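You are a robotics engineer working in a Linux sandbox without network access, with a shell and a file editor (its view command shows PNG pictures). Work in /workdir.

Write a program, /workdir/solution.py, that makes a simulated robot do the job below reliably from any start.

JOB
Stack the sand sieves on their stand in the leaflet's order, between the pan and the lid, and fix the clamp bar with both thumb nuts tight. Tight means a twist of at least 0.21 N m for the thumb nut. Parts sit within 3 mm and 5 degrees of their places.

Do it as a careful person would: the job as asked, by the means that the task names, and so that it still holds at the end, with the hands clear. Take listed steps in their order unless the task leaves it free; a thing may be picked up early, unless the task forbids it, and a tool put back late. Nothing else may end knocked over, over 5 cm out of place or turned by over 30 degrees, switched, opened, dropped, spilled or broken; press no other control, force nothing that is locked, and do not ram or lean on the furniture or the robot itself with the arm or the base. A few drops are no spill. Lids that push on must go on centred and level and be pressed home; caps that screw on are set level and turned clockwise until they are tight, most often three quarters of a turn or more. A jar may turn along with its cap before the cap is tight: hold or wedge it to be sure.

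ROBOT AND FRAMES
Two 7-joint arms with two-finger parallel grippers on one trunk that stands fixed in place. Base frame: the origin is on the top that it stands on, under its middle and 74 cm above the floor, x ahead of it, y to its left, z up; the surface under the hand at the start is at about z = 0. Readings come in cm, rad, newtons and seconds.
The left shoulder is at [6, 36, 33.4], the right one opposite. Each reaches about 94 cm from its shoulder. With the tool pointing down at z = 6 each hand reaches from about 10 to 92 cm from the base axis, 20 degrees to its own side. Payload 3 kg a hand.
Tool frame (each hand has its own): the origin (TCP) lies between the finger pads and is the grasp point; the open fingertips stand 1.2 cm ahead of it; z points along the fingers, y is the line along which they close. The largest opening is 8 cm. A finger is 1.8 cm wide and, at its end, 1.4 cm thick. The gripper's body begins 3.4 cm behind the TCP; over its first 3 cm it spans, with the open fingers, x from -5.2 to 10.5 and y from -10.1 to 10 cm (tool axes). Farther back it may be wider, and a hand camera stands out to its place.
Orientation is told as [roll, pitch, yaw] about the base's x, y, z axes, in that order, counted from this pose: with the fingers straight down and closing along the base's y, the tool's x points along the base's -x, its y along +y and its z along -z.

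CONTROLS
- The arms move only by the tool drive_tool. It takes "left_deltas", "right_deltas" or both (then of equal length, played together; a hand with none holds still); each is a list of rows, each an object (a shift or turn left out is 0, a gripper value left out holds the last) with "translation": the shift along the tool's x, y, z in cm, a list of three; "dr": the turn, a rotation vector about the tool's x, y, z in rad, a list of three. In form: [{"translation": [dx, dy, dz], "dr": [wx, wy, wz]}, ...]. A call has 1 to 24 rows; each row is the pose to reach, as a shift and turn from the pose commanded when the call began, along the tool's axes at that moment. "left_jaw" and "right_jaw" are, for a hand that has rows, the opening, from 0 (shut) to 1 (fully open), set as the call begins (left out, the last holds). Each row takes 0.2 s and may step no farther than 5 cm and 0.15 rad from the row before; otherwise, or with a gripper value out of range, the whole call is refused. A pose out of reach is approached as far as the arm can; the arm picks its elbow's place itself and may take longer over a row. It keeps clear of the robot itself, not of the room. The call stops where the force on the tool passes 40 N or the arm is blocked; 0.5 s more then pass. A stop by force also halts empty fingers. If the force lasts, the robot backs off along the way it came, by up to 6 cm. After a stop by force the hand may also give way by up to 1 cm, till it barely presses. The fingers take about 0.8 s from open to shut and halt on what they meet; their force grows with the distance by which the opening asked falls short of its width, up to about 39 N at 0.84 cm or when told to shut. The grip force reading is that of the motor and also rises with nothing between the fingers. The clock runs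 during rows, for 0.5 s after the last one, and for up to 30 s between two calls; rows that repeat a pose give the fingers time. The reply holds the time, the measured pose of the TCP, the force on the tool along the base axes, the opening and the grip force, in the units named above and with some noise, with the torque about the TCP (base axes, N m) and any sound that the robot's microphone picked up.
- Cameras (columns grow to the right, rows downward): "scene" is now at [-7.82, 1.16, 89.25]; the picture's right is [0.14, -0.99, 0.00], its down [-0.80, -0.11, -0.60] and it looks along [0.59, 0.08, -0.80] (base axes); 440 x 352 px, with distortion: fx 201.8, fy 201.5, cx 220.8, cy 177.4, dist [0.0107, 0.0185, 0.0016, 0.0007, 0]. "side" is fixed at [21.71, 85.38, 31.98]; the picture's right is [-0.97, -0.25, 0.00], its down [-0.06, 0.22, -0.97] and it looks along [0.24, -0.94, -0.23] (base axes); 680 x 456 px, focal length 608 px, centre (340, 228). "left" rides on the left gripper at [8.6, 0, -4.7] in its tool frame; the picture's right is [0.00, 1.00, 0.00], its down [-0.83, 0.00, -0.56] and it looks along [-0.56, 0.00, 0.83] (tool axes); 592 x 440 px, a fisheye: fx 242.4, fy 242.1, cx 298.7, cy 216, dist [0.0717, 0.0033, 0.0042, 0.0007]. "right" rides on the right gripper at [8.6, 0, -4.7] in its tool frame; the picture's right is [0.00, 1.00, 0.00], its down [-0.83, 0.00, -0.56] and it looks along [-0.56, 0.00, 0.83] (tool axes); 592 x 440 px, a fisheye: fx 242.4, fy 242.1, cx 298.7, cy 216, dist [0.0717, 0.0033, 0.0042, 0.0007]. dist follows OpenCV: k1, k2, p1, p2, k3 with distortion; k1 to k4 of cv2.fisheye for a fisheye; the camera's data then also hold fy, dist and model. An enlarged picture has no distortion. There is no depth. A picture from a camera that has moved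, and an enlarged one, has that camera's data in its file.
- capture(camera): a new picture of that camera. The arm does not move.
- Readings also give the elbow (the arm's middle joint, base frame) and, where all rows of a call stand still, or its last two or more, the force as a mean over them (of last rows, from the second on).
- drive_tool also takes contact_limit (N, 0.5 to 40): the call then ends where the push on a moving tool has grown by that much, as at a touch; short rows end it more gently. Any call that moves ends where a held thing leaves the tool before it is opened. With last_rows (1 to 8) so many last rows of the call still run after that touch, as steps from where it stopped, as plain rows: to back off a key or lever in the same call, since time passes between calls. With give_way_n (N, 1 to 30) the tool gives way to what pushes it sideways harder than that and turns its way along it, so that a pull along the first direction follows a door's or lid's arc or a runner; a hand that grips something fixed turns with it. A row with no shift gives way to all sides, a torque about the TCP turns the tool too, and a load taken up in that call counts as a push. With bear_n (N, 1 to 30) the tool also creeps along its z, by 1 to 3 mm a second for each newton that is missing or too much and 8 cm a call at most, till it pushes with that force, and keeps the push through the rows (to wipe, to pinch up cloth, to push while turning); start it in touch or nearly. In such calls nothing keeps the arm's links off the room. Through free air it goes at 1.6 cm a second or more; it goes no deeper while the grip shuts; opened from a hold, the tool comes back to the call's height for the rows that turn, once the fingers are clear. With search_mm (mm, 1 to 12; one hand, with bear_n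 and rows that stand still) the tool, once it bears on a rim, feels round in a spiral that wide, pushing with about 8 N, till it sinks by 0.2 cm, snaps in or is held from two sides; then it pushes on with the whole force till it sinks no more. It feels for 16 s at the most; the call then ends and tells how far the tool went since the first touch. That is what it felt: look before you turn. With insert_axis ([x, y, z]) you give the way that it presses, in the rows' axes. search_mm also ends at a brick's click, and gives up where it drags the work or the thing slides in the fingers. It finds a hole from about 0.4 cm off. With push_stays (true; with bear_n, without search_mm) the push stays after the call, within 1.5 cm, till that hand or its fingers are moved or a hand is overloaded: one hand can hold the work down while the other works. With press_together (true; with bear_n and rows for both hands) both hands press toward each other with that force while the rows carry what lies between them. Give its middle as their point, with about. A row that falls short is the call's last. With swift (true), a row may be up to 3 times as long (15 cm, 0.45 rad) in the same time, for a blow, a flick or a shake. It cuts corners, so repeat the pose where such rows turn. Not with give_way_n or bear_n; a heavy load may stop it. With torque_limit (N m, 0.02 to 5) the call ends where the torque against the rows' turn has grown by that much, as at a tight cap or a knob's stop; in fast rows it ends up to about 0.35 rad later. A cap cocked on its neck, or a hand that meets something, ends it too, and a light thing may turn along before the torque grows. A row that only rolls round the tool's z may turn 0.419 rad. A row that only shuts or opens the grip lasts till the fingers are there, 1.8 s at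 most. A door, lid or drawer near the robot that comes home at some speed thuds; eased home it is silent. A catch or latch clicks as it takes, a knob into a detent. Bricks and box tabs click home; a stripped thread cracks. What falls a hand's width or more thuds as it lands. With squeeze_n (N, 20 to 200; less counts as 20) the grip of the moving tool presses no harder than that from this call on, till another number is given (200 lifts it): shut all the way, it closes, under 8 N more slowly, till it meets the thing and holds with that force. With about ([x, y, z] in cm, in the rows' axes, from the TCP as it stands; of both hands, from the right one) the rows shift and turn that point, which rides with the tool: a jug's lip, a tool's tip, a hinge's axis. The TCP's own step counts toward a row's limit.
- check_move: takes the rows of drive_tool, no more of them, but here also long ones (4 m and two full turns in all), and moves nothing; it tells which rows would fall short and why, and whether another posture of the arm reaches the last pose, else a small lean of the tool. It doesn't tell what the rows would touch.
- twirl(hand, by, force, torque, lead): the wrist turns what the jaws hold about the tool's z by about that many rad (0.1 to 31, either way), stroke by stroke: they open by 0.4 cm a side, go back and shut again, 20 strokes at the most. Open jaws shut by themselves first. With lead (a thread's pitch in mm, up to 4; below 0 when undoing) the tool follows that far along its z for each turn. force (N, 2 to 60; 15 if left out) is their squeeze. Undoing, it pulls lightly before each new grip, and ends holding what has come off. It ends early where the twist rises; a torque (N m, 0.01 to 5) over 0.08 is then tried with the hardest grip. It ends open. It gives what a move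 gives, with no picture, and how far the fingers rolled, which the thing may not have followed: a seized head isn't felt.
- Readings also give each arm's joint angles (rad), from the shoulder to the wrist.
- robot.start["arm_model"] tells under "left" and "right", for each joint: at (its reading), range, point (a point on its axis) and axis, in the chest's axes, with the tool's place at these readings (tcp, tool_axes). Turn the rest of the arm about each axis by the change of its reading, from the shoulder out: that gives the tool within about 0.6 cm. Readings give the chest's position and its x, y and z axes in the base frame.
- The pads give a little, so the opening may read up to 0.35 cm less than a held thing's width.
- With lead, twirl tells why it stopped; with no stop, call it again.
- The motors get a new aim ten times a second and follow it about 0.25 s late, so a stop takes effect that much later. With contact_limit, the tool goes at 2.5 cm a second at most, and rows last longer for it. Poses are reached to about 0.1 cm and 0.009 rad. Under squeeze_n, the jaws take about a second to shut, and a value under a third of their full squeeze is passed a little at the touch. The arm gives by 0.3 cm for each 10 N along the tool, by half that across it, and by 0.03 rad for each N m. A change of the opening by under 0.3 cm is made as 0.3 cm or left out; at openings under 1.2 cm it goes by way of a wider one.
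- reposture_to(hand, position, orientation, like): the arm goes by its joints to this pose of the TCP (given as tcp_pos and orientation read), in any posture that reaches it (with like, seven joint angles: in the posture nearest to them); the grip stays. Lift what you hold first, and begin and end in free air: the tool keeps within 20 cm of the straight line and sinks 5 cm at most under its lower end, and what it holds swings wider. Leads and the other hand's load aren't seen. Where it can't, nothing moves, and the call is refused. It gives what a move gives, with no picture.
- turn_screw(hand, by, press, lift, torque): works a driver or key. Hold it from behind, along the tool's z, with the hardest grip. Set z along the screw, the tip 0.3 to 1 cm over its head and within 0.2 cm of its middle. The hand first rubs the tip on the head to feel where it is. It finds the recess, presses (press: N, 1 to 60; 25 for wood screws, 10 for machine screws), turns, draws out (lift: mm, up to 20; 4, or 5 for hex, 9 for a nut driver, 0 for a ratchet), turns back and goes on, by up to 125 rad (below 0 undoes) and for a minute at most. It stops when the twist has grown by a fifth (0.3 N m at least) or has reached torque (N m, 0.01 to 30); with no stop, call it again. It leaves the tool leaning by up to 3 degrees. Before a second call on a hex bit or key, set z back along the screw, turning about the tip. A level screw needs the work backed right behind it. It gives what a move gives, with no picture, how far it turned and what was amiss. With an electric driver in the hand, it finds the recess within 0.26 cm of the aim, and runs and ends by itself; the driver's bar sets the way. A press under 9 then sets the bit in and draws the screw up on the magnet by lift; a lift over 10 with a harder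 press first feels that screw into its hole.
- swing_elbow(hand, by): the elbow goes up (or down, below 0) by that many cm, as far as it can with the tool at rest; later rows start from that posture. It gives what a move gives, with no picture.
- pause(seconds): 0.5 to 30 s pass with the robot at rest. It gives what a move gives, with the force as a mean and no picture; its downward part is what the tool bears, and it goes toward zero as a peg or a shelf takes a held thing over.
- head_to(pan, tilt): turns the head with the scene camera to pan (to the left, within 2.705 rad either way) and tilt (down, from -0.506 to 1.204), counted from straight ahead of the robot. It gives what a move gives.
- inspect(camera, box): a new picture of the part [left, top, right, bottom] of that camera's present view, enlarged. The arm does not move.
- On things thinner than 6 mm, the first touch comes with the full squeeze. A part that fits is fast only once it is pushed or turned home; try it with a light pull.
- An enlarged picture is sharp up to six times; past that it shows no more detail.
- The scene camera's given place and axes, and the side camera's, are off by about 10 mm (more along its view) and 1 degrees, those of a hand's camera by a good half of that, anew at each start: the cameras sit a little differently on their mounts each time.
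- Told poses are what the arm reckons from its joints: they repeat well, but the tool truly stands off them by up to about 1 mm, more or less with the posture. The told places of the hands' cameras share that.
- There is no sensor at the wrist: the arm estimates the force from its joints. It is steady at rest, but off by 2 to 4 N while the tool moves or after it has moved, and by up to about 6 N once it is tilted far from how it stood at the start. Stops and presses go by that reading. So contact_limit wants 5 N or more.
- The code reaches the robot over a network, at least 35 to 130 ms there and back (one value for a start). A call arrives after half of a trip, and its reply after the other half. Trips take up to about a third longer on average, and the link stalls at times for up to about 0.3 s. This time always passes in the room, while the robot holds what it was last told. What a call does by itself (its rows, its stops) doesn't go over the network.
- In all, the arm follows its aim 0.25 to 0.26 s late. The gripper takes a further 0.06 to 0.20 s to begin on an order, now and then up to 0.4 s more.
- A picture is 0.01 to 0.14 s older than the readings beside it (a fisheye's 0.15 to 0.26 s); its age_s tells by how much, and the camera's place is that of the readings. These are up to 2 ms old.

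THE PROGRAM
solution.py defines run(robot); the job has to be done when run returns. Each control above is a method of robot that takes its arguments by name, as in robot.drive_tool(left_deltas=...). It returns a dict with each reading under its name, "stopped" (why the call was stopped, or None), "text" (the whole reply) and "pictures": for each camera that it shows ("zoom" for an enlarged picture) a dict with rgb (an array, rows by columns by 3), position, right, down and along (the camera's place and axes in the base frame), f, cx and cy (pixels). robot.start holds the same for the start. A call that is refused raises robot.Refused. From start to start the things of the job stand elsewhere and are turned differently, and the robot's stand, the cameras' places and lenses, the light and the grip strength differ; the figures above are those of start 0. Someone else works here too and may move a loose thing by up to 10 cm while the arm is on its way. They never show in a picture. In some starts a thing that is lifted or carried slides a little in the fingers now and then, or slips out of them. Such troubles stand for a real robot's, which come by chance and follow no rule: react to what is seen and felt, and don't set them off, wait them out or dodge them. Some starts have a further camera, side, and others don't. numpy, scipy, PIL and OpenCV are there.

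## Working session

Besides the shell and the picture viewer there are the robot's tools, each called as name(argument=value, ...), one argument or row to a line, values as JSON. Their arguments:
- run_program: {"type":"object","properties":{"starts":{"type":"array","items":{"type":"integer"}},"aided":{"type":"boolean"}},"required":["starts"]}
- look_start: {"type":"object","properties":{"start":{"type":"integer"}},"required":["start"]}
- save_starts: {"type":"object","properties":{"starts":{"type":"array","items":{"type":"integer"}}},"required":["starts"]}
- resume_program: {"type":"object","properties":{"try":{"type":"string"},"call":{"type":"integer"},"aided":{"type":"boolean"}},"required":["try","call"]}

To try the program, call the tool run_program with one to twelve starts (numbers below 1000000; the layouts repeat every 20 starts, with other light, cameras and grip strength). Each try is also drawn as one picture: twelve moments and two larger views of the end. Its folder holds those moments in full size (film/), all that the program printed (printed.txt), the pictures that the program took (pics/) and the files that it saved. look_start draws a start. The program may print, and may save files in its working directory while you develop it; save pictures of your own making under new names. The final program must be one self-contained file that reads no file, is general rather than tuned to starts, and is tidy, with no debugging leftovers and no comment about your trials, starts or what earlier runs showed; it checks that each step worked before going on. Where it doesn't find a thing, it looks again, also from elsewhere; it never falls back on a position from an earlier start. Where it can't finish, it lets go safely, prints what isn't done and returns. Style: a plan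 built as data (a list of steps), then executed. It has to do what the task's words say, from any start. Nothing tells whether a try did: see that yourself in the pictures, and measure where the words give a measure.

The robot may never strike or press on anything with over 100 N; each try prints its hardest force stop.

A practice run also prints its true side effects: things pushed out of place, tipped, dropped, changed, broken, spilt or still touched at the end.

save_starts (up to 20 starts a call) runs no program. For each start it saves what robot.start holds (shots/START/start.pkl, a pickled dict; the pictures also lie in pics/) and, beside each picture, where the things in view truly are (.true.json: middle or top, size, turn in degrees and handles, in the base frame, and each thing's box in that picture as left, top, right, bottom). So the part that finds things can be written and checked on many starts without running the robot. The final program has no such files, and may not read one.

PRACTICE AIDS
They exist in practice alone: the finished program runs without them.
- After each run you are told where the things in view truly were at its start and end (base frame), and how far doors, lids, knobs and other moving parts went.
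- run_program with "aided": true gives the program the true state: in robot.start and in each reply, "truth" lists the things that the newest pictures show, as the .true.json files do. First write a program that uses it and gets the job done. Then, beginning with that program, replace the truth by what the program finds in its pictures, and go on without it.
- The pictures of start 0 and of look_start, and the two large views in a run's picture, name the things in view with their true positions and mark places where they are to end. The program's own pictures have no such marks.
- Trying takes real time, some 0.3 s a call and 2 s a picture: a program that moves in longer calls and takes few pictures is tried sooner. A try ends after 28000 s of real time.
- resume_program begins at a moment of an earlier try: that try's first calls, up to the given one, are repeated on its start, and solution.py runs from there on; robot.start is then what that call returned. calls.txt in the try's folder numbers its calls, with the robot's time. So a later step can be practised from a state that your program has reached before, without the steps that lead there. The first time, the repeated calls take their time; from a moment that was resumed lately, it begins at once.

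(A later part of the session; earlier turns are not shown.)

```bash
cd /workdir; cat src/a_base.py src/b_kit.py src/d_motion.py
```

```text
"""Stacks the sand sieves in the leaflet's order and clamps them with the bar and both thumb nuts.

Lengths are in cm, angles in rad and forces in N. Poses are 4 x 4 matrices in the base frame.
A part's own frame has its origin in the middle of its top, with z up.
"""
from contextlib import suppress
from dataclasses import dataclass, replace
from itertools import product

import cv2
import numpy as np
from scipy.spatial.transform import Rotation

# ---------------------------------------------------------------- poses

UP = np.array([0.0, 0.0, 1.0])
FINGERS_DOWN = np.diag([-1.0, 1.0, -1.0])


class Trouble(Exception):
    """A step did not work out; the text tells what was seen or felt."""


class NoRoute(Trouble):
    """An arm can't get to a posture."""


def unit(vector):
    return np.asarray(vector, float) / np.linalg.norm(vector)


def wrap(angle, period=2 * np.pi):
    return (angle + period / 2) % period - period / 2


def turn(rotation_vector):
    return cv2.Rodrigues(np.asarray(rotation_vector, float))[0]


def turn_between(first, second):
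    """The rotation vector from one pose to another, in the first one's axes."""
    return Rotation.from_matrix(first[:3, :3].T @ second[:3, :3]).as_rotvec()


def pose(position=(0, 0, 0), axes=np.eye(3)):
    matrix = np.eye(4)
    matrix[:3, :3], matrix[:3, 3] = axes, position
    return matrix


def level(position, yaw=0.0):
    return pose(position, turn(UP * yaw))


def downward(position, heading, lean=0.0):
    """The tool pointing down, with its camera standing out towards the heading; a lean raises the camera."""
    return pose(position, turn(UP * (heading + np.pi)) @ FINGERS_DOWN @ turn([0, lean, 0]))


def swivel_of(in_hand):
    """The lean of the tool at which a part between its pads is upright."""
    return np.arctan2(in_hand[0, 2], -in_hand[2, 2])


def shifted(matrix, shift):
    return pose(matrix[:3, 3] + shift, matrix[:3, :3])


def at_height(matrix, z):
    return shifted(matrix, UP * (z - matrix[2, 3]))


def overturned(matrix, thickness):
    """The pose of a thing turned upside down in the same place."""
    return matrix @ pose(-UP * thickness, FINGERS_DOWN)


def carry(matrix, points):
    return np.asarray(points, float) @ matrix[:3, :3].T + matrix[:3, 3]


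def yaw_of(matrix):
    return np.arctan2(matrix[1, 0], matrix[0, 0])


def tilt_of(matrix):
    return np.arccos(np.clip(matrix[2, 2], -1, 1))


def apart(first, second):
    """The horizontal distance between two poses."""
    return np.linalg.norm(first[:2, 3] - second[:2, 3])


def bearing(angle):
    return np.array([np.cos(angle), np.sin(angle), 0.0])


# ---------------------------------------------------------------- the kit

ROD_OFFSET, ROD_RADIUS, ROD_SHOULDER, STUD_TOP = 6.0, 0.7, 16.8, 19.2
STAND_TOP = 2.0
STAND_BORDER = [(x, y, 0) for x in np.linspace(-6.5, 6.5, 6) for y in (-3.2, 3.2)]     # 2 cm within its foot's edge
BAR_THICKNESS = 1.0
THREAD_PITCH = 0.125
LEAFLET_HALF, LEAFLET_TOP, LEAFLET_LEAN = 21.0, 26.5, np.radians(30)
LEAFLET_SIEVE_CELLS = [(5, 23.0), (15, 23.0), (-15, 14.2), (-5, 14.2), (5, 14.2)]
LABEL_HALF_ANGLE = 0.47
HUES = {"red": 0, "yellow": 48, "green": 138, "blue": 224, "purple": 274}
GREY = (0.33, 0.34, 0.33)
ON_FACE, ROUND_WALL, UP_WALL = range(3)     # how an edge runs; one round a wall shows from outside only


def circle(radius, z=0.0, x=0.0, count=48, bright=1, course=ON_FACE):
    """Edge points as rows of place, outward normal, contrast and course.

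    The contrast is 1 where it is brighter within and -1 where it is darker; it lies between where that varies.
    """
    outward = np.array([bearing(a) for a in np.arange(count) * 2 * np.pi / count])
    return np.c_[outward * radius + [x, 0, z], outward, np.tile([bright, course], (count, 1))]


def tangents(edges):
    return np.where(edges[:, [7]] == UP_WALL, UP, np.cross(UP, edges[:, 3:6]))


def oblong(half_x, y_low, y_high, z=0.0, bright=1):
    long_sides = [[x, y, z, 0, side, 0, bright, ON_FACE] for x in np.linspace(-half_x, half_x, 26)[1:-1]
                  for y, side in ((y_low, -1), (y_high, 1))]
    ends = [[side * half_x, y, z, side, 0, 0, bright, ON_FACE] for y in np.linspace(y_low, y_high, 8)[1:-1]
            for side in (-1, 1)]
    return np.array(long_sides + ends, float)


def drum(radius, top, bottom, bevel=0.06):
    """The outer edges of a bevelled cylinder, as they show from close by."""
    return np.vstack([circle(radius - bevel, top, bright=0)]
                     + [circle(radius, z, bright=0, course=ROUND_WALL) for z in (top - bevel, bottom + bevel)])


def rim(outer, inner, z=0.0):
    return np.vstack([circle(outer, z), circle(inner, z, bright=-1)])


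RING = rim(3.2, 2.8, 2.68)
STAND_EDGES = np.vstack([RING, oblong(4.5, -4.6, -3.4, STAND_TOP)]
                        + [circle(0.9, 2.4, side * ROD_OFFSET, 24) for side in (-1, 1)])
STUD_EDGES = circle(0.3, count=32, bright=0)


@dataclass(eq=False)
class Kind:
    name: str
    edges: np.ndarray           # by which it is found
    fine_edges: np.ndarray      # by which it is measured
    tint: tuple                 # weights of red, green and blue under which the edges stand out
    lying_top: float            # the height of its top as it lies on a board
    rise: float                 # what it adds to the stack's height
    radius: float
    grip_width: float
    grip_depth: float           # of the TCP under the part's top
    profile: list               # the corners of its section, as radius and height, from the top down
    colour: str = None
    half_length: float = 0.0    # of the middle line of a long part

    def height(self):
        return -min(z for _, z in self.profile)

    def spheres(self):
        return [(x, 0, 0.3, max(self.radius, 1.5)) for x in {-self.half_length, 0, self.half_length}]


def cup(name, tint, lying_top, wall, rise, grip_depth, foot=(), colour=None):
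    fine_edges = np.vstack([drum(2.75, 0, -wall), circle(2.42, bright=-1)])
    profile = [(0, 0.25 - wall), (2.44, 0.25 - wall), (2.44, 0), (2.74, -0.04), (2.75, 0.02 - wall), *foot, (0, -wall)]
    return Kind(name, rim(2.72, 2.42), fine_edges, tint, lying_top, rise, 2.75, 5.5, grip_depth, profile, colour)


SIEVE_TINTS = {"blue": (-0.45, -0.05, 0.9), "green": (-0.5, 0.9, -0.1), "yellow": (0.5, 0.55, -0.75),
               "purple": (0.3, -0.65, 0.75), "red": (0.95, -0.35, -0.3)}
SPIGOT = [(2.55, -2.06), (2.41, -2.08), (2.28, -2.65), (2.13, -2.65), (2.12, -2.06)]
SIEVES = {colour: cup(f"{colour} sieve", tint, 3.5, 2.0, 2.0, 0.45, SPIGOT, colour)
          for colour, tint in SIEVE_TINTS.items()}
PAN = cup("pan", GREY, 3.3, 2.4, 2.45, 0.2)
LID = Kind("lid", np.vstack([circle(2.72, -1.88, count=72, bright=0.7), circle(0.985, -0.22, count=24, bright=-1)]),
           np.vstack([drum(2.75, -1.8, -2.2), circle(0.9, -0.03, bright=-1)]), GREY, 3.7, 2.2, 2.75, 2.0, 0.2,
           [(0, 0), (0.99, -0.18), (0.99, -1.8), (2.74, -1.9), (2.75, -2.16), (2.4, -2.17), (2.27, -2.8), (0, -2.8)])
BAR_EDGES = np.vstack([oblong(7.58, -1.18, 1.18, bright=0)]
                      + [circle(0.48, 0, side * ROD_OFFSET, 28, -1) for side in (-1, 1)])
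BAR = Kind("clamp bar", BAR_EDGES, BAR_EDGES, GREY, 2.9, 1.3, 1.2, 2.4, 0.1, [(1.2, 0), (1.2, -1.3)], half_length=6.6)
NUT = Kind("thumb nut", np.vstack([circle(1.44, count=40), circle(0.43, count=20, bright=-1)]),
           np.vstack([drum(1.44, 0, -1.03, 0.05), circle(0.43, bright=-1)]), (0.7, 0.3, -0.7), 2.5, 1.6, 1.45, 2.85, 0.0,
           [(0.43, 0), (1.43, 0), (1.43, -1), (0.82, -1.03), (0.82, -1.6), (0.43, -1.6)], "yellow")


@dataclass(eq=False)
class Part:
    kind: Kind
    pose: np.ndarray
    label_seen: bool = False    # then the pose's y axis passes through a sieve's labels
    tumbled: bool = False       # it does not lie upright, and is taken by its waist
    in_hand: np.ndarray = None  # its pose in the tool's frame while it is held
    views: tuple = ()           # in which it was found tumbled
    grip_at: float = 0.0        # how far along its x it is taken

    def width(self):
        return 2 * self.kind.radius if self.tumbled else self.kind.grip_width

    def waist(self):
        """The middle of its widest wall."""
        return carry(self.pose, UP * np.mean([z for r, z in self.kind.profile if r > self.kind.radius - 0.05]))

    def lowest(self):
        return self.pose[2, 3] + min(z * self.pose[2, 2] - r * np.sin(tilt_of(self.pose)) for r, z in self.kind.profile)

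    def outline(self):
        """Points along its middle line; the part lies within its radius of them."""
        return carry(self.pose, [[x, 0, 0] for x in np.linspace(-1, 1, 9) * self.kind.half_length])


# ---------------------------------------------------------------- planning the arms' moves

HAND_SPHERES = np.array([(0, y, -6.5, 3.0) for y in (-7.2, -3.6, 0, 3.6, 7.2)]
                        + [(8.6, 0, -5.4, 2.2), (5.5, 0, -6.0, 2.2), (-3.2, 0, -7.0, 2.0), (0, 0, -12.5, 4.8),
                           (0, -4.2, -0.3, 1.5), (0, 4.2, -0.3, 1.5)])
COLUMN_RADIUS, COLUMN_TOP, MAST_RADIUS = 10.0, 30.0, 8.0
HOUSING = 7.5                   # how far a motor's housing stands out sideways from its joint


def turns(axis, angles):
    """The rotation matrices about one axis by an array of angles."""
    skew, angles = np.cross(np.eye(3), axis), np.asarray(angles)[..., None, None]
    return np.eye(3) + np.sin(angles) * skew + (1 - np.cos(angles)) * (skew @ skew)


def angle_about(axis, start, end):
    along = (start @ axis) * (end @ axis)
    return np.arctan2(np.cross(start, end) @ axis, np.sum(start * end, -1) - along)


def two_turns(outer, inner, start, end):
    """The two pairs of angles about crossing axes that take start to end; NaN where there are none."""
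    cosine, normal = outer @ inner, np.cross(outer, inner)
    u = (end @ outer - cosine * (start @ inner)) / (1 - cosine ** 2)
    v = (start @ inner - cosine * (end @ outer)) / (1 - cosine ** 2)
    rest = (np.sum(start * start, -1) - u * u - v * v - 2 * u * v * cosine) / (normal @ normal)
    rest = np.sqrt(np.where(rest >= 0, rest, np.nan))
    halfway = [u[:, None] * outer + v[:, None] * inner + side * rest[:, None] * normal for side in (1, -1)]
    return [(angle_about(outer, middle, end), angle_about(inner, start, middle)) for middle in halfway]


class Chain:
    """The joints of an arm. Its methods take arrays of postures, seven angles each."""

    def __init__(self, model, chest):
        self.rest = np.array(model["at"])
        self.low, self.high = np.array(model["range"]).T
        self.points = carry(chest, model["point"])
        self.axes = np.array([unit(chest[:3, :3] @ axis) for axis in model["axis"]])
        self.rest_tool = chest @ pose(model["tcp"], np.array(model["tool_axes"]).T)
        self.shoulder, self.elbow, self.wrist = self.points[[0, 3, 4]]
        self.shunned = []           # postures in which something has gone wrong
        forearm = self.axes[4] * (self.axes[4] @ (self.elbow - self.wrist))
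        self.arm_spheres = [(2, (self.shoulder + self.points[2]) / 2, 7.5), (2, self.points[2], 7.0),
                            *[(2, self.elbow + side * 5.5 * self.axes[3], 6.0) for side in (-1, 1)],
                            *[(3, self.wrist + share * forearm, 7.0) for share in (1, 0.66, 0.33, 0)],
                            *[(4, self.wrist + side * HOUSING * self.axes[5], 5.0) for side in (-1, 1)],
                            (6, carry(self.rest_tool, [0, 0, -21]), 5.5)]

    def links(self, joints):
        """How each link has moved from where it was at rest."""
        moved = [np.eye(4)]
        for k in range(7):
            step = np.zeros((*np.shape(joints)[:-1], 4, 4))
            step[..., :3, :3], step[..., 3, 3] = turns(self.axes[k], joints[..., k] - self.rest[k]), 1
            step[..., :3, 3] = self.points[k] - step[..., :3, :3] @ self.points[k]
            moved.append(moved[-1] @ step)
        return moved[1:]

    def tool(self, joints):
        return self.links(joints)[6] @ self.rest_tool

    def spheres(self, joints, load=()):
        """Centres and radii of spheres that fill the arm, the hand and its load."""
        links = self.links(joints)
        spheres = self.arm_spheres + [(6, carry(self.rest_tool, s[:3]), s[3]) for s in [*HAND_SPHERES, *load]]
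        centres = [links[k][..., :3, :3] @ centre + links[k][..., :3, 3] for k, centre, _ in spheres]
        return np.stack(centres, -2), np.array([radius for _, _, radius in spheres])

    def own_gaps(self, joints, centres):
        """From the spheres' centres to the arm's column; for the wrist's motor, to the shoulder's housings."""
        gaps = gap_to_post(centres, self.shoulder, COLUMN_RADIUS, COLUMN_TOP) + 1
        housing = HOUSING * turns(self.axes[0], joints[..., 0] - self.rest[0]) @ self.axes[1]
        housings = self.shoulder + np.stack([-housing, housing], -2)
        gaps[..., :6] = gaps[..., 9] = np.inf
        gaps[..., 8] = np.linalg.norm(centres[..., [8], :] - housings, axis=-1).min(-1) - 9.5
        return gaps

    def postures(self, target):
        """Postures that put the tool at the target, over the whole range of the last joint."""
        axes, last = self.axes, np.arange(self.low[6], self.high[6], 0.02)
        moved = target @ np.linalg.inv(self.rest_tool)
        hand = moved[:3, :3] @ turns(axes[6], self.rest[6] - last)
        inward = self.shoulder - carry(moved, self.points[6]) - hand @ (self.wrist - self.points[6])
        lower, upper = self.wrist - self.elbow, self.shoulder - self.elbow
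        cosine = (lower @ lower + upper @ upper - np.sum(inward ** 2, 1)) / np.sqrt(4 * (lower @ lower) * (upper @ upper))
        bend = angle_about(axes[3], lower, upper)
        fourth = bend - np.sign(bend) * np.arccos(np.where(np.abs(cosine) <= 1, cosine, np.nan))
        found = []
        for fifth, sixth in two_turns(axes[4], axes[5], np.einsum("nji,nj->ni", hand, inward),
                                      turns(axes[3], -fourth) @ upper - lower):
            upper_arm = hand @ turns(axes[5], -sixth) @ turns(axes[4], -fifth) @ turns(axes[3], -fourth)
            for first, second in two_turns(axes[0], axes[1], np.tile(axes[2], (len(last), 1)), upper_arm @ axes[2]):
                third = angle_about(axes[2], axes[1],
                                    turns(axes[1], -second) @ turns(axes[0], -first) @ upper_arm @ axes[1])
                found.append(self.rest + np.c_[first, second, third, fourth, fifth, sixth, last - self.rest[6]])
        middle = (self.low + self.high) / 2
        found = middle + wrap(np.vstack(found) - middle)
        return found[self.margin(found) > 0]

    def margin(self, joints):
        return np.minimum(joints - self.low, self.high - joints).min(-1)

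    def roll_room(self, joints):
        """How far the last joint can roll the tool clockwise."""
        return self.high[6] - joints[6] if self.axes[6] @ self.rest_tool[:3, 2] > 0 else joints[6] - self.low[6]


def gap_to_post(centres, middle, radius, top):
    aside, above = np.linalg.norm(centres[..., :2] - middle[:2], axis=-1) - radius, centres[..., 2] - top
    return np.where((aside > 0) & (above > 0), np.hypot(aside, above), np.maximum(aside, above))


@dataclass
class Room:
    """What an arm has to keep clear of. The floor stays high until the things on the table are known."""
    right: float
    left: float
    front: float
    floor: float = LEAFLET_TOP + 1
    stand: np.ndarray = None
    leaflet: np.ndarray = None
    other_arm: tuple = None

    def on_stand(self, place):
        return self.stand is not None and apart(place, self.stand) < (ROD_OFFSET + 1 if place[2, 3] > 15 else 2.5)

    def clearance(self, chain, joints, load=()):
        centres, radii = chain.spheres(joints, load)
        gaps = [centres[..., 2] - self.floor, chain.own_gaps(joints, centres),
                gap_to_post(centres, np.zeros(2), MAST_RADIUS, 100),
                gap_to_post(centres, chain.shoulder * [1, -1, 1], COLUMN_RADIUS + 5, COLUMN_TOP + 12),
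                centres[..., 1] - self.right, self.left - centres[..., 1], self.front - centres[..., 0]]
        if self.stand is not None:
            gaps += [gap_to_post(centres, carry(self.stand, [x, 0, 0]), radius, STUD_TOP)
                     for x, radius in ((-ROD_OFFSET, 1.7), (0, PAN.radius), (ROD_OFFSET, 1.7))]
        if self.leaflet is not None:
            behind, aside, up = np.moveaxis(carry(np.linalg.inv(self.leaflet), centres), -1, 0)
            front = up * np.sin(LEAFLET_LEAN) - behind * np.cos(LEAFLET_LEAN)
            faces = np.maximum(front, up - LEAFLET_TOP), np.abs(aside) - LEAFLET_HALF
            gaps.append(np.hypot(*np.maximum(faces, 0)) + np.minimum(np.maximum(*faces), 0))
        if self.other_arm is not None:
            gaps += [np.linalg.norm(centres - centre, axis=-1) - radius - 1 for centre, radius in zip(*self.other_arm)]
        return (np.min(gaps, 0) - radii).min(-1)


def plan_posture(chain, room, start, way, load=()):
    """The best posture at the first pose of a way along which the tool is then driven, and its cost.

    Only the first pose has to keep above the floor; a way that ends on the stand may enter it.
    """
    first = joints = chain.postures(way[0])
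    if not len(first):
        return None, np.inf
    ease = np.minimum((chain.margin(first) - 0.05) / 0.2, (room.clearance(chain, first, load) - 0.5) / 3)
    close = replace(room, floor=-10, stand=None if room.on_stand(way[-1]) else room.stand)
    for target in way[1:]:
        following = chain.postures(target)
        if not len(following):
            return None, np.inf
        change = np.abs(joints[:, None] - following).max(2)
        joints = following[change.argmin(1)]
        ease = np.min([ease, (chain.margin(joints) - 0.05) / 0.2, (close.clearance(chain, joints) - 0.5) / 3,
                       np.where(change.min(1) < 0.9, 1, -1)], 0)
    awkward = first[:, :5] ** 2 @ [0.05, 0.15, 0.05, 0, 0.05]
    awkward += sum(0.7 * np.exp(-np.sum((posture - shunned) ** 2, 1)) for shunned in chain.shunned for posture in (first, joints))
    costs = np.where(ease > 0, 1 - np.sqrt(np.clip(ease, 0, 1)) + awkward + 0.03 * np.abs(first - start).sum(1), np.inf)
    return first[costs.argmin()], costs.min()


def plan_route(chain, room, start, goal, load, random):
    """Postures to pass through on a clear way from start to goal, or None."""
    ends = room.clearance(chain, np.array([start, goal]), load)
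    shares = np.linspace(0, 1, 12)[:, None]
    wanted = np.interp(np.arange(36), [0, 6, 29, 35], [min(ends[0], 3), 3, 3, min(ends[1], 3)])

    def judge(vias):
        stops = np.concatenate([np.broadcast_to(start, vias[:, :1].shape), vias,
                                np.broadcast_to(goal, vias[:, :1].shape)], 1)
        path = np.concatenate([stops[:, [k]] * (1 - shares) + stops[:, [k + 1]] * shares for k in range(3)], 1)
        gaps, tool = room.clearance(chain, path, load), chain.tool(path)
        sunk = tool[:, [0, -1], 2, 3].min(1, keepdims=True) - tool[..., 2, 3]
        travel = np.linalg.norm(np.diff(tool[..., :3, 3], axis=1), axis=2).sum(1)
        costs = (np.sum(np.maximum(wanted - gaps, 0) ** 2 + np.maximum(sunk - 1, 0) ** 2, 1) + 0.03 * travel
                 + 0.3 * np.sum(np.diff(stops, axis=1) ** 2, (1, 2)) + 2 * (1 + tool[..., 2, 2]).mean(1))
        return costs, (gaps - wanted).min(1), gaps.min(1)

    straight = np.linspace(start, goal, 4)[1:-1]
    if judge(straight[None])[1][0] > -0.7:
        return [goal]
    for first_spread in (0.3, 0.5, 0.8):
        middle, spread = straight, first_spread
        for _ in range(14):
            tries = np.clip(middle + spread * random.normal(size=(120, 2, 7)), chain.low + 0.07, chain.high - 0.07)
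            best = tries[np.argsort(judge(tries)[0])[:16]]
            middle, spread = best.mean(0), 0.4 * spread + 0.7 * best.std(0)
        if judge(best[:1])[2][0] > min(ends.min() - 0.3, 1.5):
            return [*best[0], goal]
    return None
```

```bash
cd /workdir; cat src/e_arm.py src/g_plan.py; sed -n 1,260p src/f_job.py
```

```text
# ---------------------------------------------------------------- the arms


class Arm:
    """An arm with its hand camera. aim is the pose last commanded, tool the one last read."""

    def __init__(self, robot, side):
        start = robot.start
        self.robot, self.side, self.sign = robot, side, 1 if side == "left" else -1
        self.chain = Chain(start["arm_model"][side], pose(start["chest position"], np.array(start["chest axes"]).T))
        self.read(start)
        self.aim, self.first_tool, self.lens = self.tool, self.tool, View(start["pictures"][side])
        self.mount = np.zeros(6)
        self.held = None
        self.way_out = []
        self.parked = self.at_rest = False

    def read(self, reply):
        def reading(name):
            return np.array(reply[f"{self.side}_{name}"])

        axes = Rotation.from_euler("xyz", reading("orientation")).as_matrix() @ FINGERS_DOWN
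        self.tool, self.joints = pose(reading("tcp_pos"), axes), reading("joint angles")
        self.opening, self.force = float(reading("opening")), reading("force")
        return reply

    def rows_to(self, target, step=3.0):
        shift, twist = carry(np.linalg.inv(self.aim), target[:3, 3]), turn_between(self.aim, target)
        count = int(np.clip(np.ceil(max(np.linalg.norm(shift) / step, np.linalg.norm(twist) / 0.12)), 1, 24))
        return {f"{self.side}_deltas": [{"translation": (shift * k / count).tolist(), "dr": (twist * k / count).tolist()}
                                        for k in range(1, count + 1)]}

    def can_drive(self, target):
        return "fall short" not in self.robot.check_move(**self.rows_to(target))["text"]

    def drive(self, target, step=3.0, **options):
        """Moves the tool straight to the target. Tells why it stopped early, if it did."""
        reply = self.read(self.robot.drive_tool(**self.rows_to(target, step), **options))
        self.parked = self.at_rest = False
        if "out of reach" in reply["text"] and np.linalg.norm((self.tool - target)[:3, 3]) > 0.3:
            self.aim = self.tool
            raise Trouble(f"the {self.side} arm fell short of {target[:3, 3].round(1)}")
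        self.aim = self.tool if reply["stopped"] else target
        return reply["stopped"]

    def glide(self, target, limit=10):
        """Moves the tool straight to the target, where nothing should be in the way."""
        stopped = self.drive(target, **({"contact_limit": limit} if limit else {}))
        if stopped:
            raise Trouble(f"the {self.side} hand stopped at {self.tool[:3, 3].round(1)}: {stopped}")

    def wait(self, seconds=0.5):
        self.read(self.robot.pause(seconds=seconds))
        self.at_rest = True

    def set_jaws(self, width, rows=4):
        still = [{"translation": [0, 0, 0]}] * rows
        self.read(self.robot.drive_tool(**{f"{self.side}_deltas": still, f"{self.side}_jaw": min(width / 8, 1.0)}))

    def grips(self, part):
        return abs(self.opening - part.width() + 0.1) < 0.45

    def press(self, force, roll=0.0, **options):
        """Bears down with that force, and rolls the tool clockwise as far as asked or as the wrist allows."""
        roll = min(roll, max(0.0, self.chain.roll_room(self.joints) - 0.15))
        rows = [{"dr": [0, 0, angle]} for angle in np.linspace(0, roll, 4 + int(roll / 0.3))[1:]]
        self.read(self.robot.drive_tool(**{f"{self.side}_deltas": rows}, bear_n=force, **options))
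        self.aim, self.at_rest = self.tool, False

    def twirl(self, angle, torque):
        """Screws what is between the jaws; tells whether the twist rose to that torque."""
        reply = self.read(self.robot.twirl(hand=self.side, by=float(np.clip(angle, -30, 30)), torque=torque,
                                           lead=float(np.copysign(10 * THREAD_PITCH, angle))))
        self.aim, self.at_rest = self.tool, False
        return "rose to the torque" in (reply["stopped"] or "")

    def swing(self, joints, target=None, halvings=3):
        """Goes by the joints to a posture, in halves where the tool's path bows or the whole move is refused."""
        path = self.chain.tool(np.linspace(self.joints, joints, 9))[:, :3, 3]
        bow = np.linalg.norm(path - np.linspace(path[0], path[-1], 9), axis=1).max()
        target = self.chain.tool(joints) if target is None else target
        orientation = Rotation.from_matrix(target[:3, :3] @ FINGERS_DOWN).as_euler("xyz")
        reply = None
        if bow < 12 and path[:, 2].min() > path[[0, -1], 2].min() - 3:
            with suppress(self.robot.Refused):
                reply = self.read(self.robot.reposture_to(hand=self.side, position=target[:3, 3].tolist(),
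                                                          orientation=orientation.tolist(), like=joints.tolist()))
        if reply is None and not halvings:
            raise NoRoute(f"the {self.side} arm can't go by its joints to {target[:3, 3].round(1)}")
        if reply is None:
            self.swing((self.joints + joints) / 2, None, halvings - 1)
            return self.swing(joints, target, halvings - 1)
        self.parked = self.at_rest = False
        self.aim = self.tool if reply["stopped"] else target
        if reply["stopped"]:
            raise Trouble(f"the {self.side} arm stopped at {self.tool[:3, 3].round(1)}: {reply['stopped']}")

    def load(self):
        """Spheres in the tool's frame that fill the part that is held."""
        return self.held.kind.spheres() if self.held else ()

    def posts(self):
        """The fingers, as upright cylinders that hide what is behind them."""
        tips = carry(self.tool, [[0, side * (self.opening / 2 + 0.9), 1.2] for side in (-1, 1)])
        return [(x, y, 1.2, z, z + 5) for x, y, z in tips]

    def look(self, middle=None, radius=None):
        """The camera's whole view, or an enlarged one of level circles round one or more points."""
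        if not self.at_rest:
            self.wait()
        if middle is None:
            return View(self.robot.capture(camera=self.side)["pictures"][self.side], self.mount)
        outline = np.vstack([circle(radius, z, count=16)[:, :3] + point
                             for z in (-0.5, 0.5) for point in np.atleast_2d(middle)])
        pixels = self.lens.remount(self.mount).project(carry(self.first_tool @ np.linalg.inv(self.tool), outline))
        corner = np.clip(pixels.min(0), 0, self.lens.size - 40)
        box = [*corner, *np.clip(pixels.max(0), corner + 40, self.lens.size)]
        reply = self.robot.inspect(camera=self.side, box=[int(value) for value in box])
        return View(reply["pictures"]["zoom"], self.mount)


def calibrate(sightings):
    """The camera's mount that makes views of the stand agree, the stand's pose and the share of edges that match.

    For each pose of the hand, sightings holds a list of (view, edges, the stand's pose as that view alone shows it).
    """
    def like(group):
        return [other for other in sightings if abs(wrap(yaw_of(other[0][2]) - yaw_of(group[0][2]))) < 0.1]

    sightings = max(map(like, sightings), key=len, default=[])
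    if len(sightings) < 4:
        return None, None, 0
    first = at_height(sightings[0][0][2], 0)
    numbers, views, models, alone = zip(*[(number, *seen) for number, group in enumerate(sightings) for seen in group])

    def stand_at(values):
        return nudged(first, [*values[6:9], 0, 0, values[9]])

    def places(values):
        """The stand as each view should show it, given that the hand stands a little off its told poses."""
        for view in views:
            view.remount(values[:6])
        return [shifted(stand_at(values), values[10:].reshape(-1, 3)[number]) for number in numbers]

    def traces_at(poses):
        return [EdgeTrace(view, edges, place, GREY, 0.08, hiding(rod_posts(place)) if edges is STAND_EDGES else None)
                for view, edges, place in zip(views, models, poses)]

    def misses(values):
        return np.concatenate([trace.misses(place) / trace.scale for trace, place in zip(traces, places(values))])

    spread = np.array([0.8] * 3 + [0.02] * 3 + [3, 3, 0.03, 0.1] + [0.03] * 3 * len(sightings))
    values, traces = np.zeros(len(spread)), traces_at(alone)
    for tolerance in (0.6, 0.1, 0.03):
        values = settle(misses, values, spread, tolerance)
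    traces = traces_at(places(values))
    values = settle(misses, values, spread, 0.03)
    shares = [trace.agreement(place) for trace, place, edges in zip(traces, places(values), models) if edges is STAND_EDGES]
    say('  cal', values[:3], np.degrees(values[3:6]), stand_at(values)[:3, 3], np.abs(values[10:]).max(), numbers, np.array(shares))
    return values[:6], stand_at(values), min(shares)


# ---------------------------------------------------------------- the plan

ATTEMPTS = 7


@dataclass
class Step:
    goal: str
    action: object
    arguments: tuple = ()


PLAN = [
    Step("get the hands out of the way", Job.clear_hands),
    Step("read the leaflet", Job.study_leaflet),
    Step("find the stand", Job.search_stand),
    Step("calibrate the left hand's camera", Job.calibrate_camera, ("left",)),
    Step("calibrate the right hand's camera", Job.calibrate_camera, ("right",)),
    Step("set the pan on the stand", Job.stack_next),
    *[Step(f"stack the leaflet's sieve no. {number + 1}", Job.stack_next) for number in range(len(SIEVES))],
    Step("put on the lid", Job.stack_next),
    Step("lay the clamp bar over the studs", Job.stack_next),
    Step("screw on the first thumb nut", Job.screw_on_next),
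    Step("see where the stand is now", Job.search_stand),
    Step("screw on the second thumb nut", Job.screw_on_next),
    Step("make sure that the first thumb nut is still tight", Job.tighten, (0,)),
    Step("take the hands clear", Job.clear_hands),
]


def carry_out(job, step):
    """Does a step, with a fresh look after each trouble; tells whether it worked."""
    for attempt in range(ATTEMPTS):
        try:
            if attempt:
                job.recover()
            step.action(job, *step.arguments)
            return True
        except (Trouble, job.robot.Refused) as trouble:
            print(f"Trouble in '{step.goal}': {trouble}")
    return False


def run(robot):
    job = Job(robot)
    for done, step in enumerate(PLAN):
        if not carry_out(job, step):
            job.give_up()
            print("Not done: " + "; ".join(step.goal for step in PLAN[done:]))
            return
    print("The sieves are stacked and clamped.")
# ---------------------------------------------------------------- the job

TRAVEL_FLOOR = 3.8
WALL_MARGIN = 2.5               # a wall may stand at any edge of the table
HOVER = 24.0
JAW_ROOM = 1.8
PASSING_ANGLES = np.radians([-28.5, 28.5, 151.5, 208.5])    # off the line of the rods, at which a hand fits between them
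CALIBRATION_VIEWS = [(-100, 0, 0, 24), (-10, 12, 0, 30), (0, -2, 12, 27), (10, 0, 0, 33), (90, 0, 0, 24), (180, 0, 0, 24)]
LOOKOUTS = [(37, 28, 180), (36, 22, 0), (38, 4, 180), (40, 45, 180), (46, 30, 90)]
LEANS = np.radians([-12, 40])   # the least and the most at which a hand clears the table
DODGING_LEAN = np.radians(25)   # keeps the wrist off the stand
UPSIDE_DOWN = np.radians(145)   # a part that swivels more in one hand is passed to the other
MEETING_PLACES = list(product((32, 42, 52), (-24, -12, 0, 12, 24), (44, 52)))
PALM = [*product((-4.4, 0, 5, 9.7), (-3, 0, 3), [-4.2]), *product((-2.2, 2.2), (-9, -6, 6, 9), [-4.2])]
SEATED, SEATED_TILT = 0.2, np.radians(4.5)
PLAY = 0.05                     # of a part in the rim below it
LEAD_IN = 0.42                  # how far a nut sinks onto its stud before the thread begins
STARTING_ROLL = 2.0
TORQUES = (0.35, 0.28, 0.24)    # N m; the next one is asked for where the pads slip on a seated nut


def righting_angles(place):
    """Headings and leans at which to grip a tumbled part, each with a cost by how far from upright that leaves it."""
    up = place[:3, 2]
    for heading in np.arctan2(up[1], up[0]) + np.radians(np.arange(0, 360, 15)):
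        askew, tilt = abs(np.cross(bearing(heading), up)[2]), np.arctan2(up @ bearing(heading), up[2])
        for lean in np.unique(np.clip([0, DODGING_LEAN, -tilt, wrap(np.pi - tilt)], *LEANS)) if askew < 0.2 else ():
            swivel = wrap(tilt + lean)
            rest = np.pi + 0.5 - abs(swivel) if abs(swivel) > UPSIDE_DOWN else abs(swivel - np.clip(swivel, *LEANS))
            yield heading, lean, 3 * rest + 4 * askew + 0.3 * abs(lean)


def cheapest(options, failure):
    """Of options that each begin with their cost, the rest of the best one."""
    best = min(options, key=lambda option: option[0], default=[np.inf])
    if not np.isfinite(best[0]):
        raise Trouble(failure)
    return best[1:]


class Job:
    def __init__(self, robot):
        self.robot = robot
        self.left, self.right = self.arms = [Arm(robot, side) for side in ("left", "right")]
        left, right = (View(robot.start["pictures"][arm.side]) for arm in self.arms)
        self.room = Room(right=WALL_MARGIN - table_reach(right, bearing(-np.pi / 2), 50),
                         left=table_reach(left, bearing(np.pi / 2), 50) - WALL_MARGIN,
                         front=min(table_reach(view, bearing(0), 62) for view in (left, right)) - WALL_MARGIN)
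        self.parkings = {arm: self.plan_parking(arm) for arm in self.arms}
        self.random = np.random.default_rng(0)
        self.wanted = [PAN, *SIEVES.values(), LID, BAR, NUT, NUT]   # the first is the one in work
        self.stack = []
        self.loose = []
        self.stud_sides = (1, -1)
        self.homes = []                                             # parts as they lay before they were picked up
        self.handled = set()                                        # kinds of parts that may lie in any attitude

    # ---- getting about

    def other(self, arm):
        return self.right if arm is self.left else self.left

    def busy_arm(self):
        return min(self.right, self.left, key=lambda arm: (arm.held is None, arm.parked))

    def plan_parking(self, arm):
        place = downward((36, np.clip(46 * arm.sign, self.room.right + 17, self.room.left - 17), 50), np.pi)
        return plan_posture(arm.chain, self.room, arm.joints, [place])[0], place

    def plan_way(self, arm, way, load=None):
        """The posture in which to begin a way, and its cost, with the other arm parked."""
        other = self.other(arm)
        room = replace(self.room, other_arm=other.chain.spheres(self.parkings[other][0]))
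        return plan_posture(arm.chain, room, arm.joints, way, arm.load() if load is None else load)

    def back_out(self, arm):
        while arm.way_out:
            arm.glide(arm.way_out[-1], None)
            arm.way_out.pop()

    def swing_to(self, arm, joints, target):
        self.back_out(arm)
        other = self.other(arm)
        room = replace(self.room, other_arm=other.chain.spheres(other.joints, other.load()))
        for _ in range(3):
            route = plan_route(arm.chain, room, arm.joints, joints, arm.load(), self.random)
            if route:
                with suppress(NoRoute):
                    for via in route[:-1]:
                        arm.swing(via)
                    return arm.swing(joints, target)
        arm.chain.shunned.append(joints)
        raise NoRoute(f"the {arm.side} arm found no clear route to {target[:3, 3].round(1)}")

    def park(self, arm):
        if not arm.parked:
            self.swing_to(arm, *self.parkings[arm])
            arm.parked = True

    def travel(self, arm, joints, target):
        self.park(self.other(arm))
        self.swing_to(arm, joints, target)

    def visit(self, arm, target):
        """Takes the hand to a pose in free air; tells whether it got there."""
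        joints, cost = self.plan_way(arm, [target])
        try:
            if np.isfinite(cost):
                self.travel(arm, joints, target)
        except NoRoute:
            return False
        return np.isfinite(cost)

    def clear_hands(self):
        for arm in self.arms:
            self.back_out(arm)
            if arm.aim[2, 3] < self.room.floor + 8:
                arm.glide(at_height(arm.aim, self.room.floor + 8), None)
        for arm in self.arms:
            self.park(arm)

    # ---- finding things

    def stack_top(self):
        return STAND_TOP + sum(kind.rise for kind in self.stack)

    def nut_seat(self, number):
        return self.room.stand @ pose([self.stud_sides[number] * ROD_OFFSET, 0, self.stack_top() + NUT.rise])

    def seat(self):
        """Where the part in work is to sit."""
        if self.wanted[0] is NUT:
            return self.nut_seat(2 - self.wanted.count(NUT))
        return at_height(self.room.stand, self.stack_top() + self.wanted[0].rise)

    def search_stand(self):
        arm, known, stack_top = self.busy_arm(), self.room.stand, self.stack and self.stack_top()
        places = [] if known is None else [known @ downward((0, 3 * side, 30), side * np.pi / 2) for side in (-1, 1)]
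        places += [downward((x, y * arm.sign, 33), np.radians(heading)) for x, y, heading in
                   [(38, 4, 180), (36, 0, 0), *LOOKOUTS]]
        for place in places:
            if self.visit(arm, place):
                stand, agreement = find_stand(arm.look(), carry(place, [-3, 0, 0]), 24, stack_top)
                if agreement > 0.4:
                    stand, agreement = find_stand(arm.look(carry(stand, 2 * UP), 9), stand[:2, 3], 3, stack_top)
                if agreement > 0.6:
                    yaw = yaw_of(stand) if known is None else yaw_of(known) + wrap(yaw_of(stand) - yaw_of(known), np.pi)
                    self.room.stand, self.room.floor = level([*stand[:2, 3], 0], yaw), TRAVEL_FLOOR
                    return
        raise Trouble("the stand is nowhere to be seen")

    def sight_stand(self, arm):
        """Views of the stand's foot and studs by the camera as told, in the form that calibrate takes."""
        view = arm.look(carry(self.room.stand, 2 * UP), 7.5).remount(np.zeros(6))
        stand, agreement = find_stand(view, self.room.stand[:2, 3], 3)
        seen = [(view, STAND_EDGES, stand)]
        for side in (-1, 1) if agreement > 0.6 else ():
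            guess = carry(stand, [side * ROD_OFFSET, 0, STUD_TOP])
            view = arm.look(guess, 1.5).remount(np.zeros(6))
            stud = find_stud(view, guess)
            if stud is not None:
                seen.append((view, STUD_EDGES + [side * ROD_OFFSET, 0, STUD_TOP, 0, 0, 0, 0, 0], shifted(stand, stud - guess)))
        return seen if agreement > 0.6 else None

    def calibrate_camera(self, side):
        """Finds how a hand's camera sits, from views of the stand all round and from aside."""
        arm = getattr(self, side)
        middle = self.room.stand[:3, 3]
        inward = np.arctan2(*(arm.chain.shoulder - middle)[1::-1])
        places = [downward(middle + turn(UP * inward) @ [nearer, -aside * arm.sign, z], inward + np.radians(heading) * arm.sign)
                  for heading, nearer, aside, z in CALIBRATION_VIEWS]
        sightings = [seen for seen in (self.sight_stand(arm) for place in places if self.visit(arm, place)) if seen]
        mount, stand, agreement = calibrate(sightings)
        if agreement < 0.6:
            raise Trouble(f"the {arm.side} camera's views of the stand do not agree")
        arm.mount, self.room.stand = mount, at_height(stand, 0)
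        self.stud_sides = (1, -1) if carry(np.linalg.inv(stand), self.right.chain.shoulder)[0] > 0 else (-1, 1)

    def study_leaflet(self):
        arm = self.right
        for y in (-6, -22, 10):
            facing = downward((40, y, 36), np.pi) @ pose(axes=turn([0, -0.6, 0]))
            if self.visit(arm, facing):
                leaflet, score = find_leaflet(arm.look())
                drawings = on_leaflet(leaflet, *np.transpose(LEAFLET_SIEVE_CELLS))
                order = read_leaflet(arm.look(drawings, 4), leaflet) if score > 0.25 else None
                if order:
                    self.room.leaflet, self.wanted[1:1 + len(order)] = leaflet, [SIEVES[colour] for colour in order]
                    return
        raise Trouble("the leaflet could not be read")

    def may_lie_at(self, place):
        behind, aside, _ = carry(np.linalg.inv(self.room.leaflet), place[:3, 3])
        return apart(place, self.room.stand) > 4 and (behind < 0 or abs(aside) > LEAFLET_HALF)

    def look_closely(self, arm, part, margin=1.5):
        """Measures a part anew; tells whether it still lies about where it was."""
        kind, posts = part.kind, [*arm.posts(), *rod_posts(self.room.stand)]
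        if part.tumbled and kind is not BAR:
            view = arm.look(part.waist(), kind.radius + 2)
            place = polish_tumbled([*part.views, view], kind, part.pose, posts)[0]
            part.pose, share, _ = fit_tumbled([view], kind, place, posts)
            say('  refit', kind.name, '%.2f' % share, part.pose[:3, 3], '%.0f' % np.degrees(tilt_of(part.pose)))
            return share > 0.3
        view = arm.look(part.outline(), kind.radius + margin)
        place = find_part(view, kind, overturned(part.pose, BAR_THICKNESS) if part.tumbled else part.pose, margin, posts)
        if place is None:
            return False
        if kind is BAR:
            part.tumbled = shows_pad(view, place)
            place = overturned(place, BAR_THICKNESS) if part.tumbled else place
        elif kind in SIEVES.values():
            heading, seen = label_heading(view, place)
            yaw = heading - np.pi / 2 if seen or not part.label_seen else yaw_of(part.pose)
            place, part.label_seen = place @ level((0, 0, 0), yaw - yaw_of(place)), seen or part.label_seen
        part.pose = place
        return True

    def missing(self, kind):
        return sum(part.kind is kind for part in self.loose) < self.wanted.count(kind)

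    def is_new(self, part):
        """Whether a part is still missing, and is not one of its colour that has been noted already."""
        return self.missing(part.kind) and all(np.linalg.norm((other.outline() - part.waist())[:, :2], axis=1).min() > 1.5
                                               for other in self.loose if other.kind.colour == part.kind.colour)

    def survey(self, arm, whole):
        """Notes the missing parts that a view shows lying level. Round parts that may be tumbled need a second view."""
        middle, half = carry(arm.tool, [-3, 0, 0])[:2], min(26, arm.tool[2, 3] + 6)
        layers = [(kind, kind.lying_top) for kind in dict.fromkeys(self.wanted) if kind is BAR or kind not in self.handled]
        for kind, z in layers + [(BAR, 1.5)] * (BAR in self.handled):
            for guess in candidates(whole, kind, middle, half, z, 8) if self.missing(kind) else ():
                part = Part(kind, guess)
                if (self.missing(kind) and self.may_lie_at(guess) and looks_like(whole, kind, guess, 0.15)
                        and self.look_closely(arm, part) and self.is_new(part)):
                    self.loose.append(part)

    def second_view(self, arm, part, first):
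        """A view of a part from well aside of a first one, and from where the rods don't hide it; or None."""
        def merit(place):
            camera = place @ pose([8.6, 0, 0])
            return min(apart(camera, first.camera), 12) + min(apart(camera, self.room.stand), 15) - apart(place, part.pose) / 4

        over = at_height(part.pose, max(HOVER, part.pose[2, 3] + 14))[:3, 3]
        places = [downward(over + aside * bearing(heading), heading)
                  for aside, heading in product((0, 10), np.radians(np.arange(0, 360, 45)))]
        if any(self.visit(arm, place) for place in sorted(places, key=merit, reverse=True)):
            return arm.look(part.waist(), part.kind.radius + 2.5)
        return None

    def survey_tumbled(self, arm, guesses, floor):
        """Notes those of the guessed parts, in whatever attitude, that two views show lying on a floor."""
        posts = rod_posts(self.room.stand)
        for part, view in [(part, arm.look(part.waist(), part.kind.radius + 2.5)) for part in guesses]:
            part.pose = find_tumbled([view], part.kind, part.pose, 2, posts) if self.is_new(part) else None
            second = part.pose is not None and self.is_new(part) and self.second_view(arm, part, view)
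            part.pose = find_tumbled([view, second], part.kind, part.pose, 2, posts) if second else None
            if part.pose is not None and floor - 0.7 < part.lowest() < floor + 4.5:
                part.tumbled, part.views = tilt_of(part.pose) > SEATED_TILT, (view, second)
                self.loose.append(part)
```

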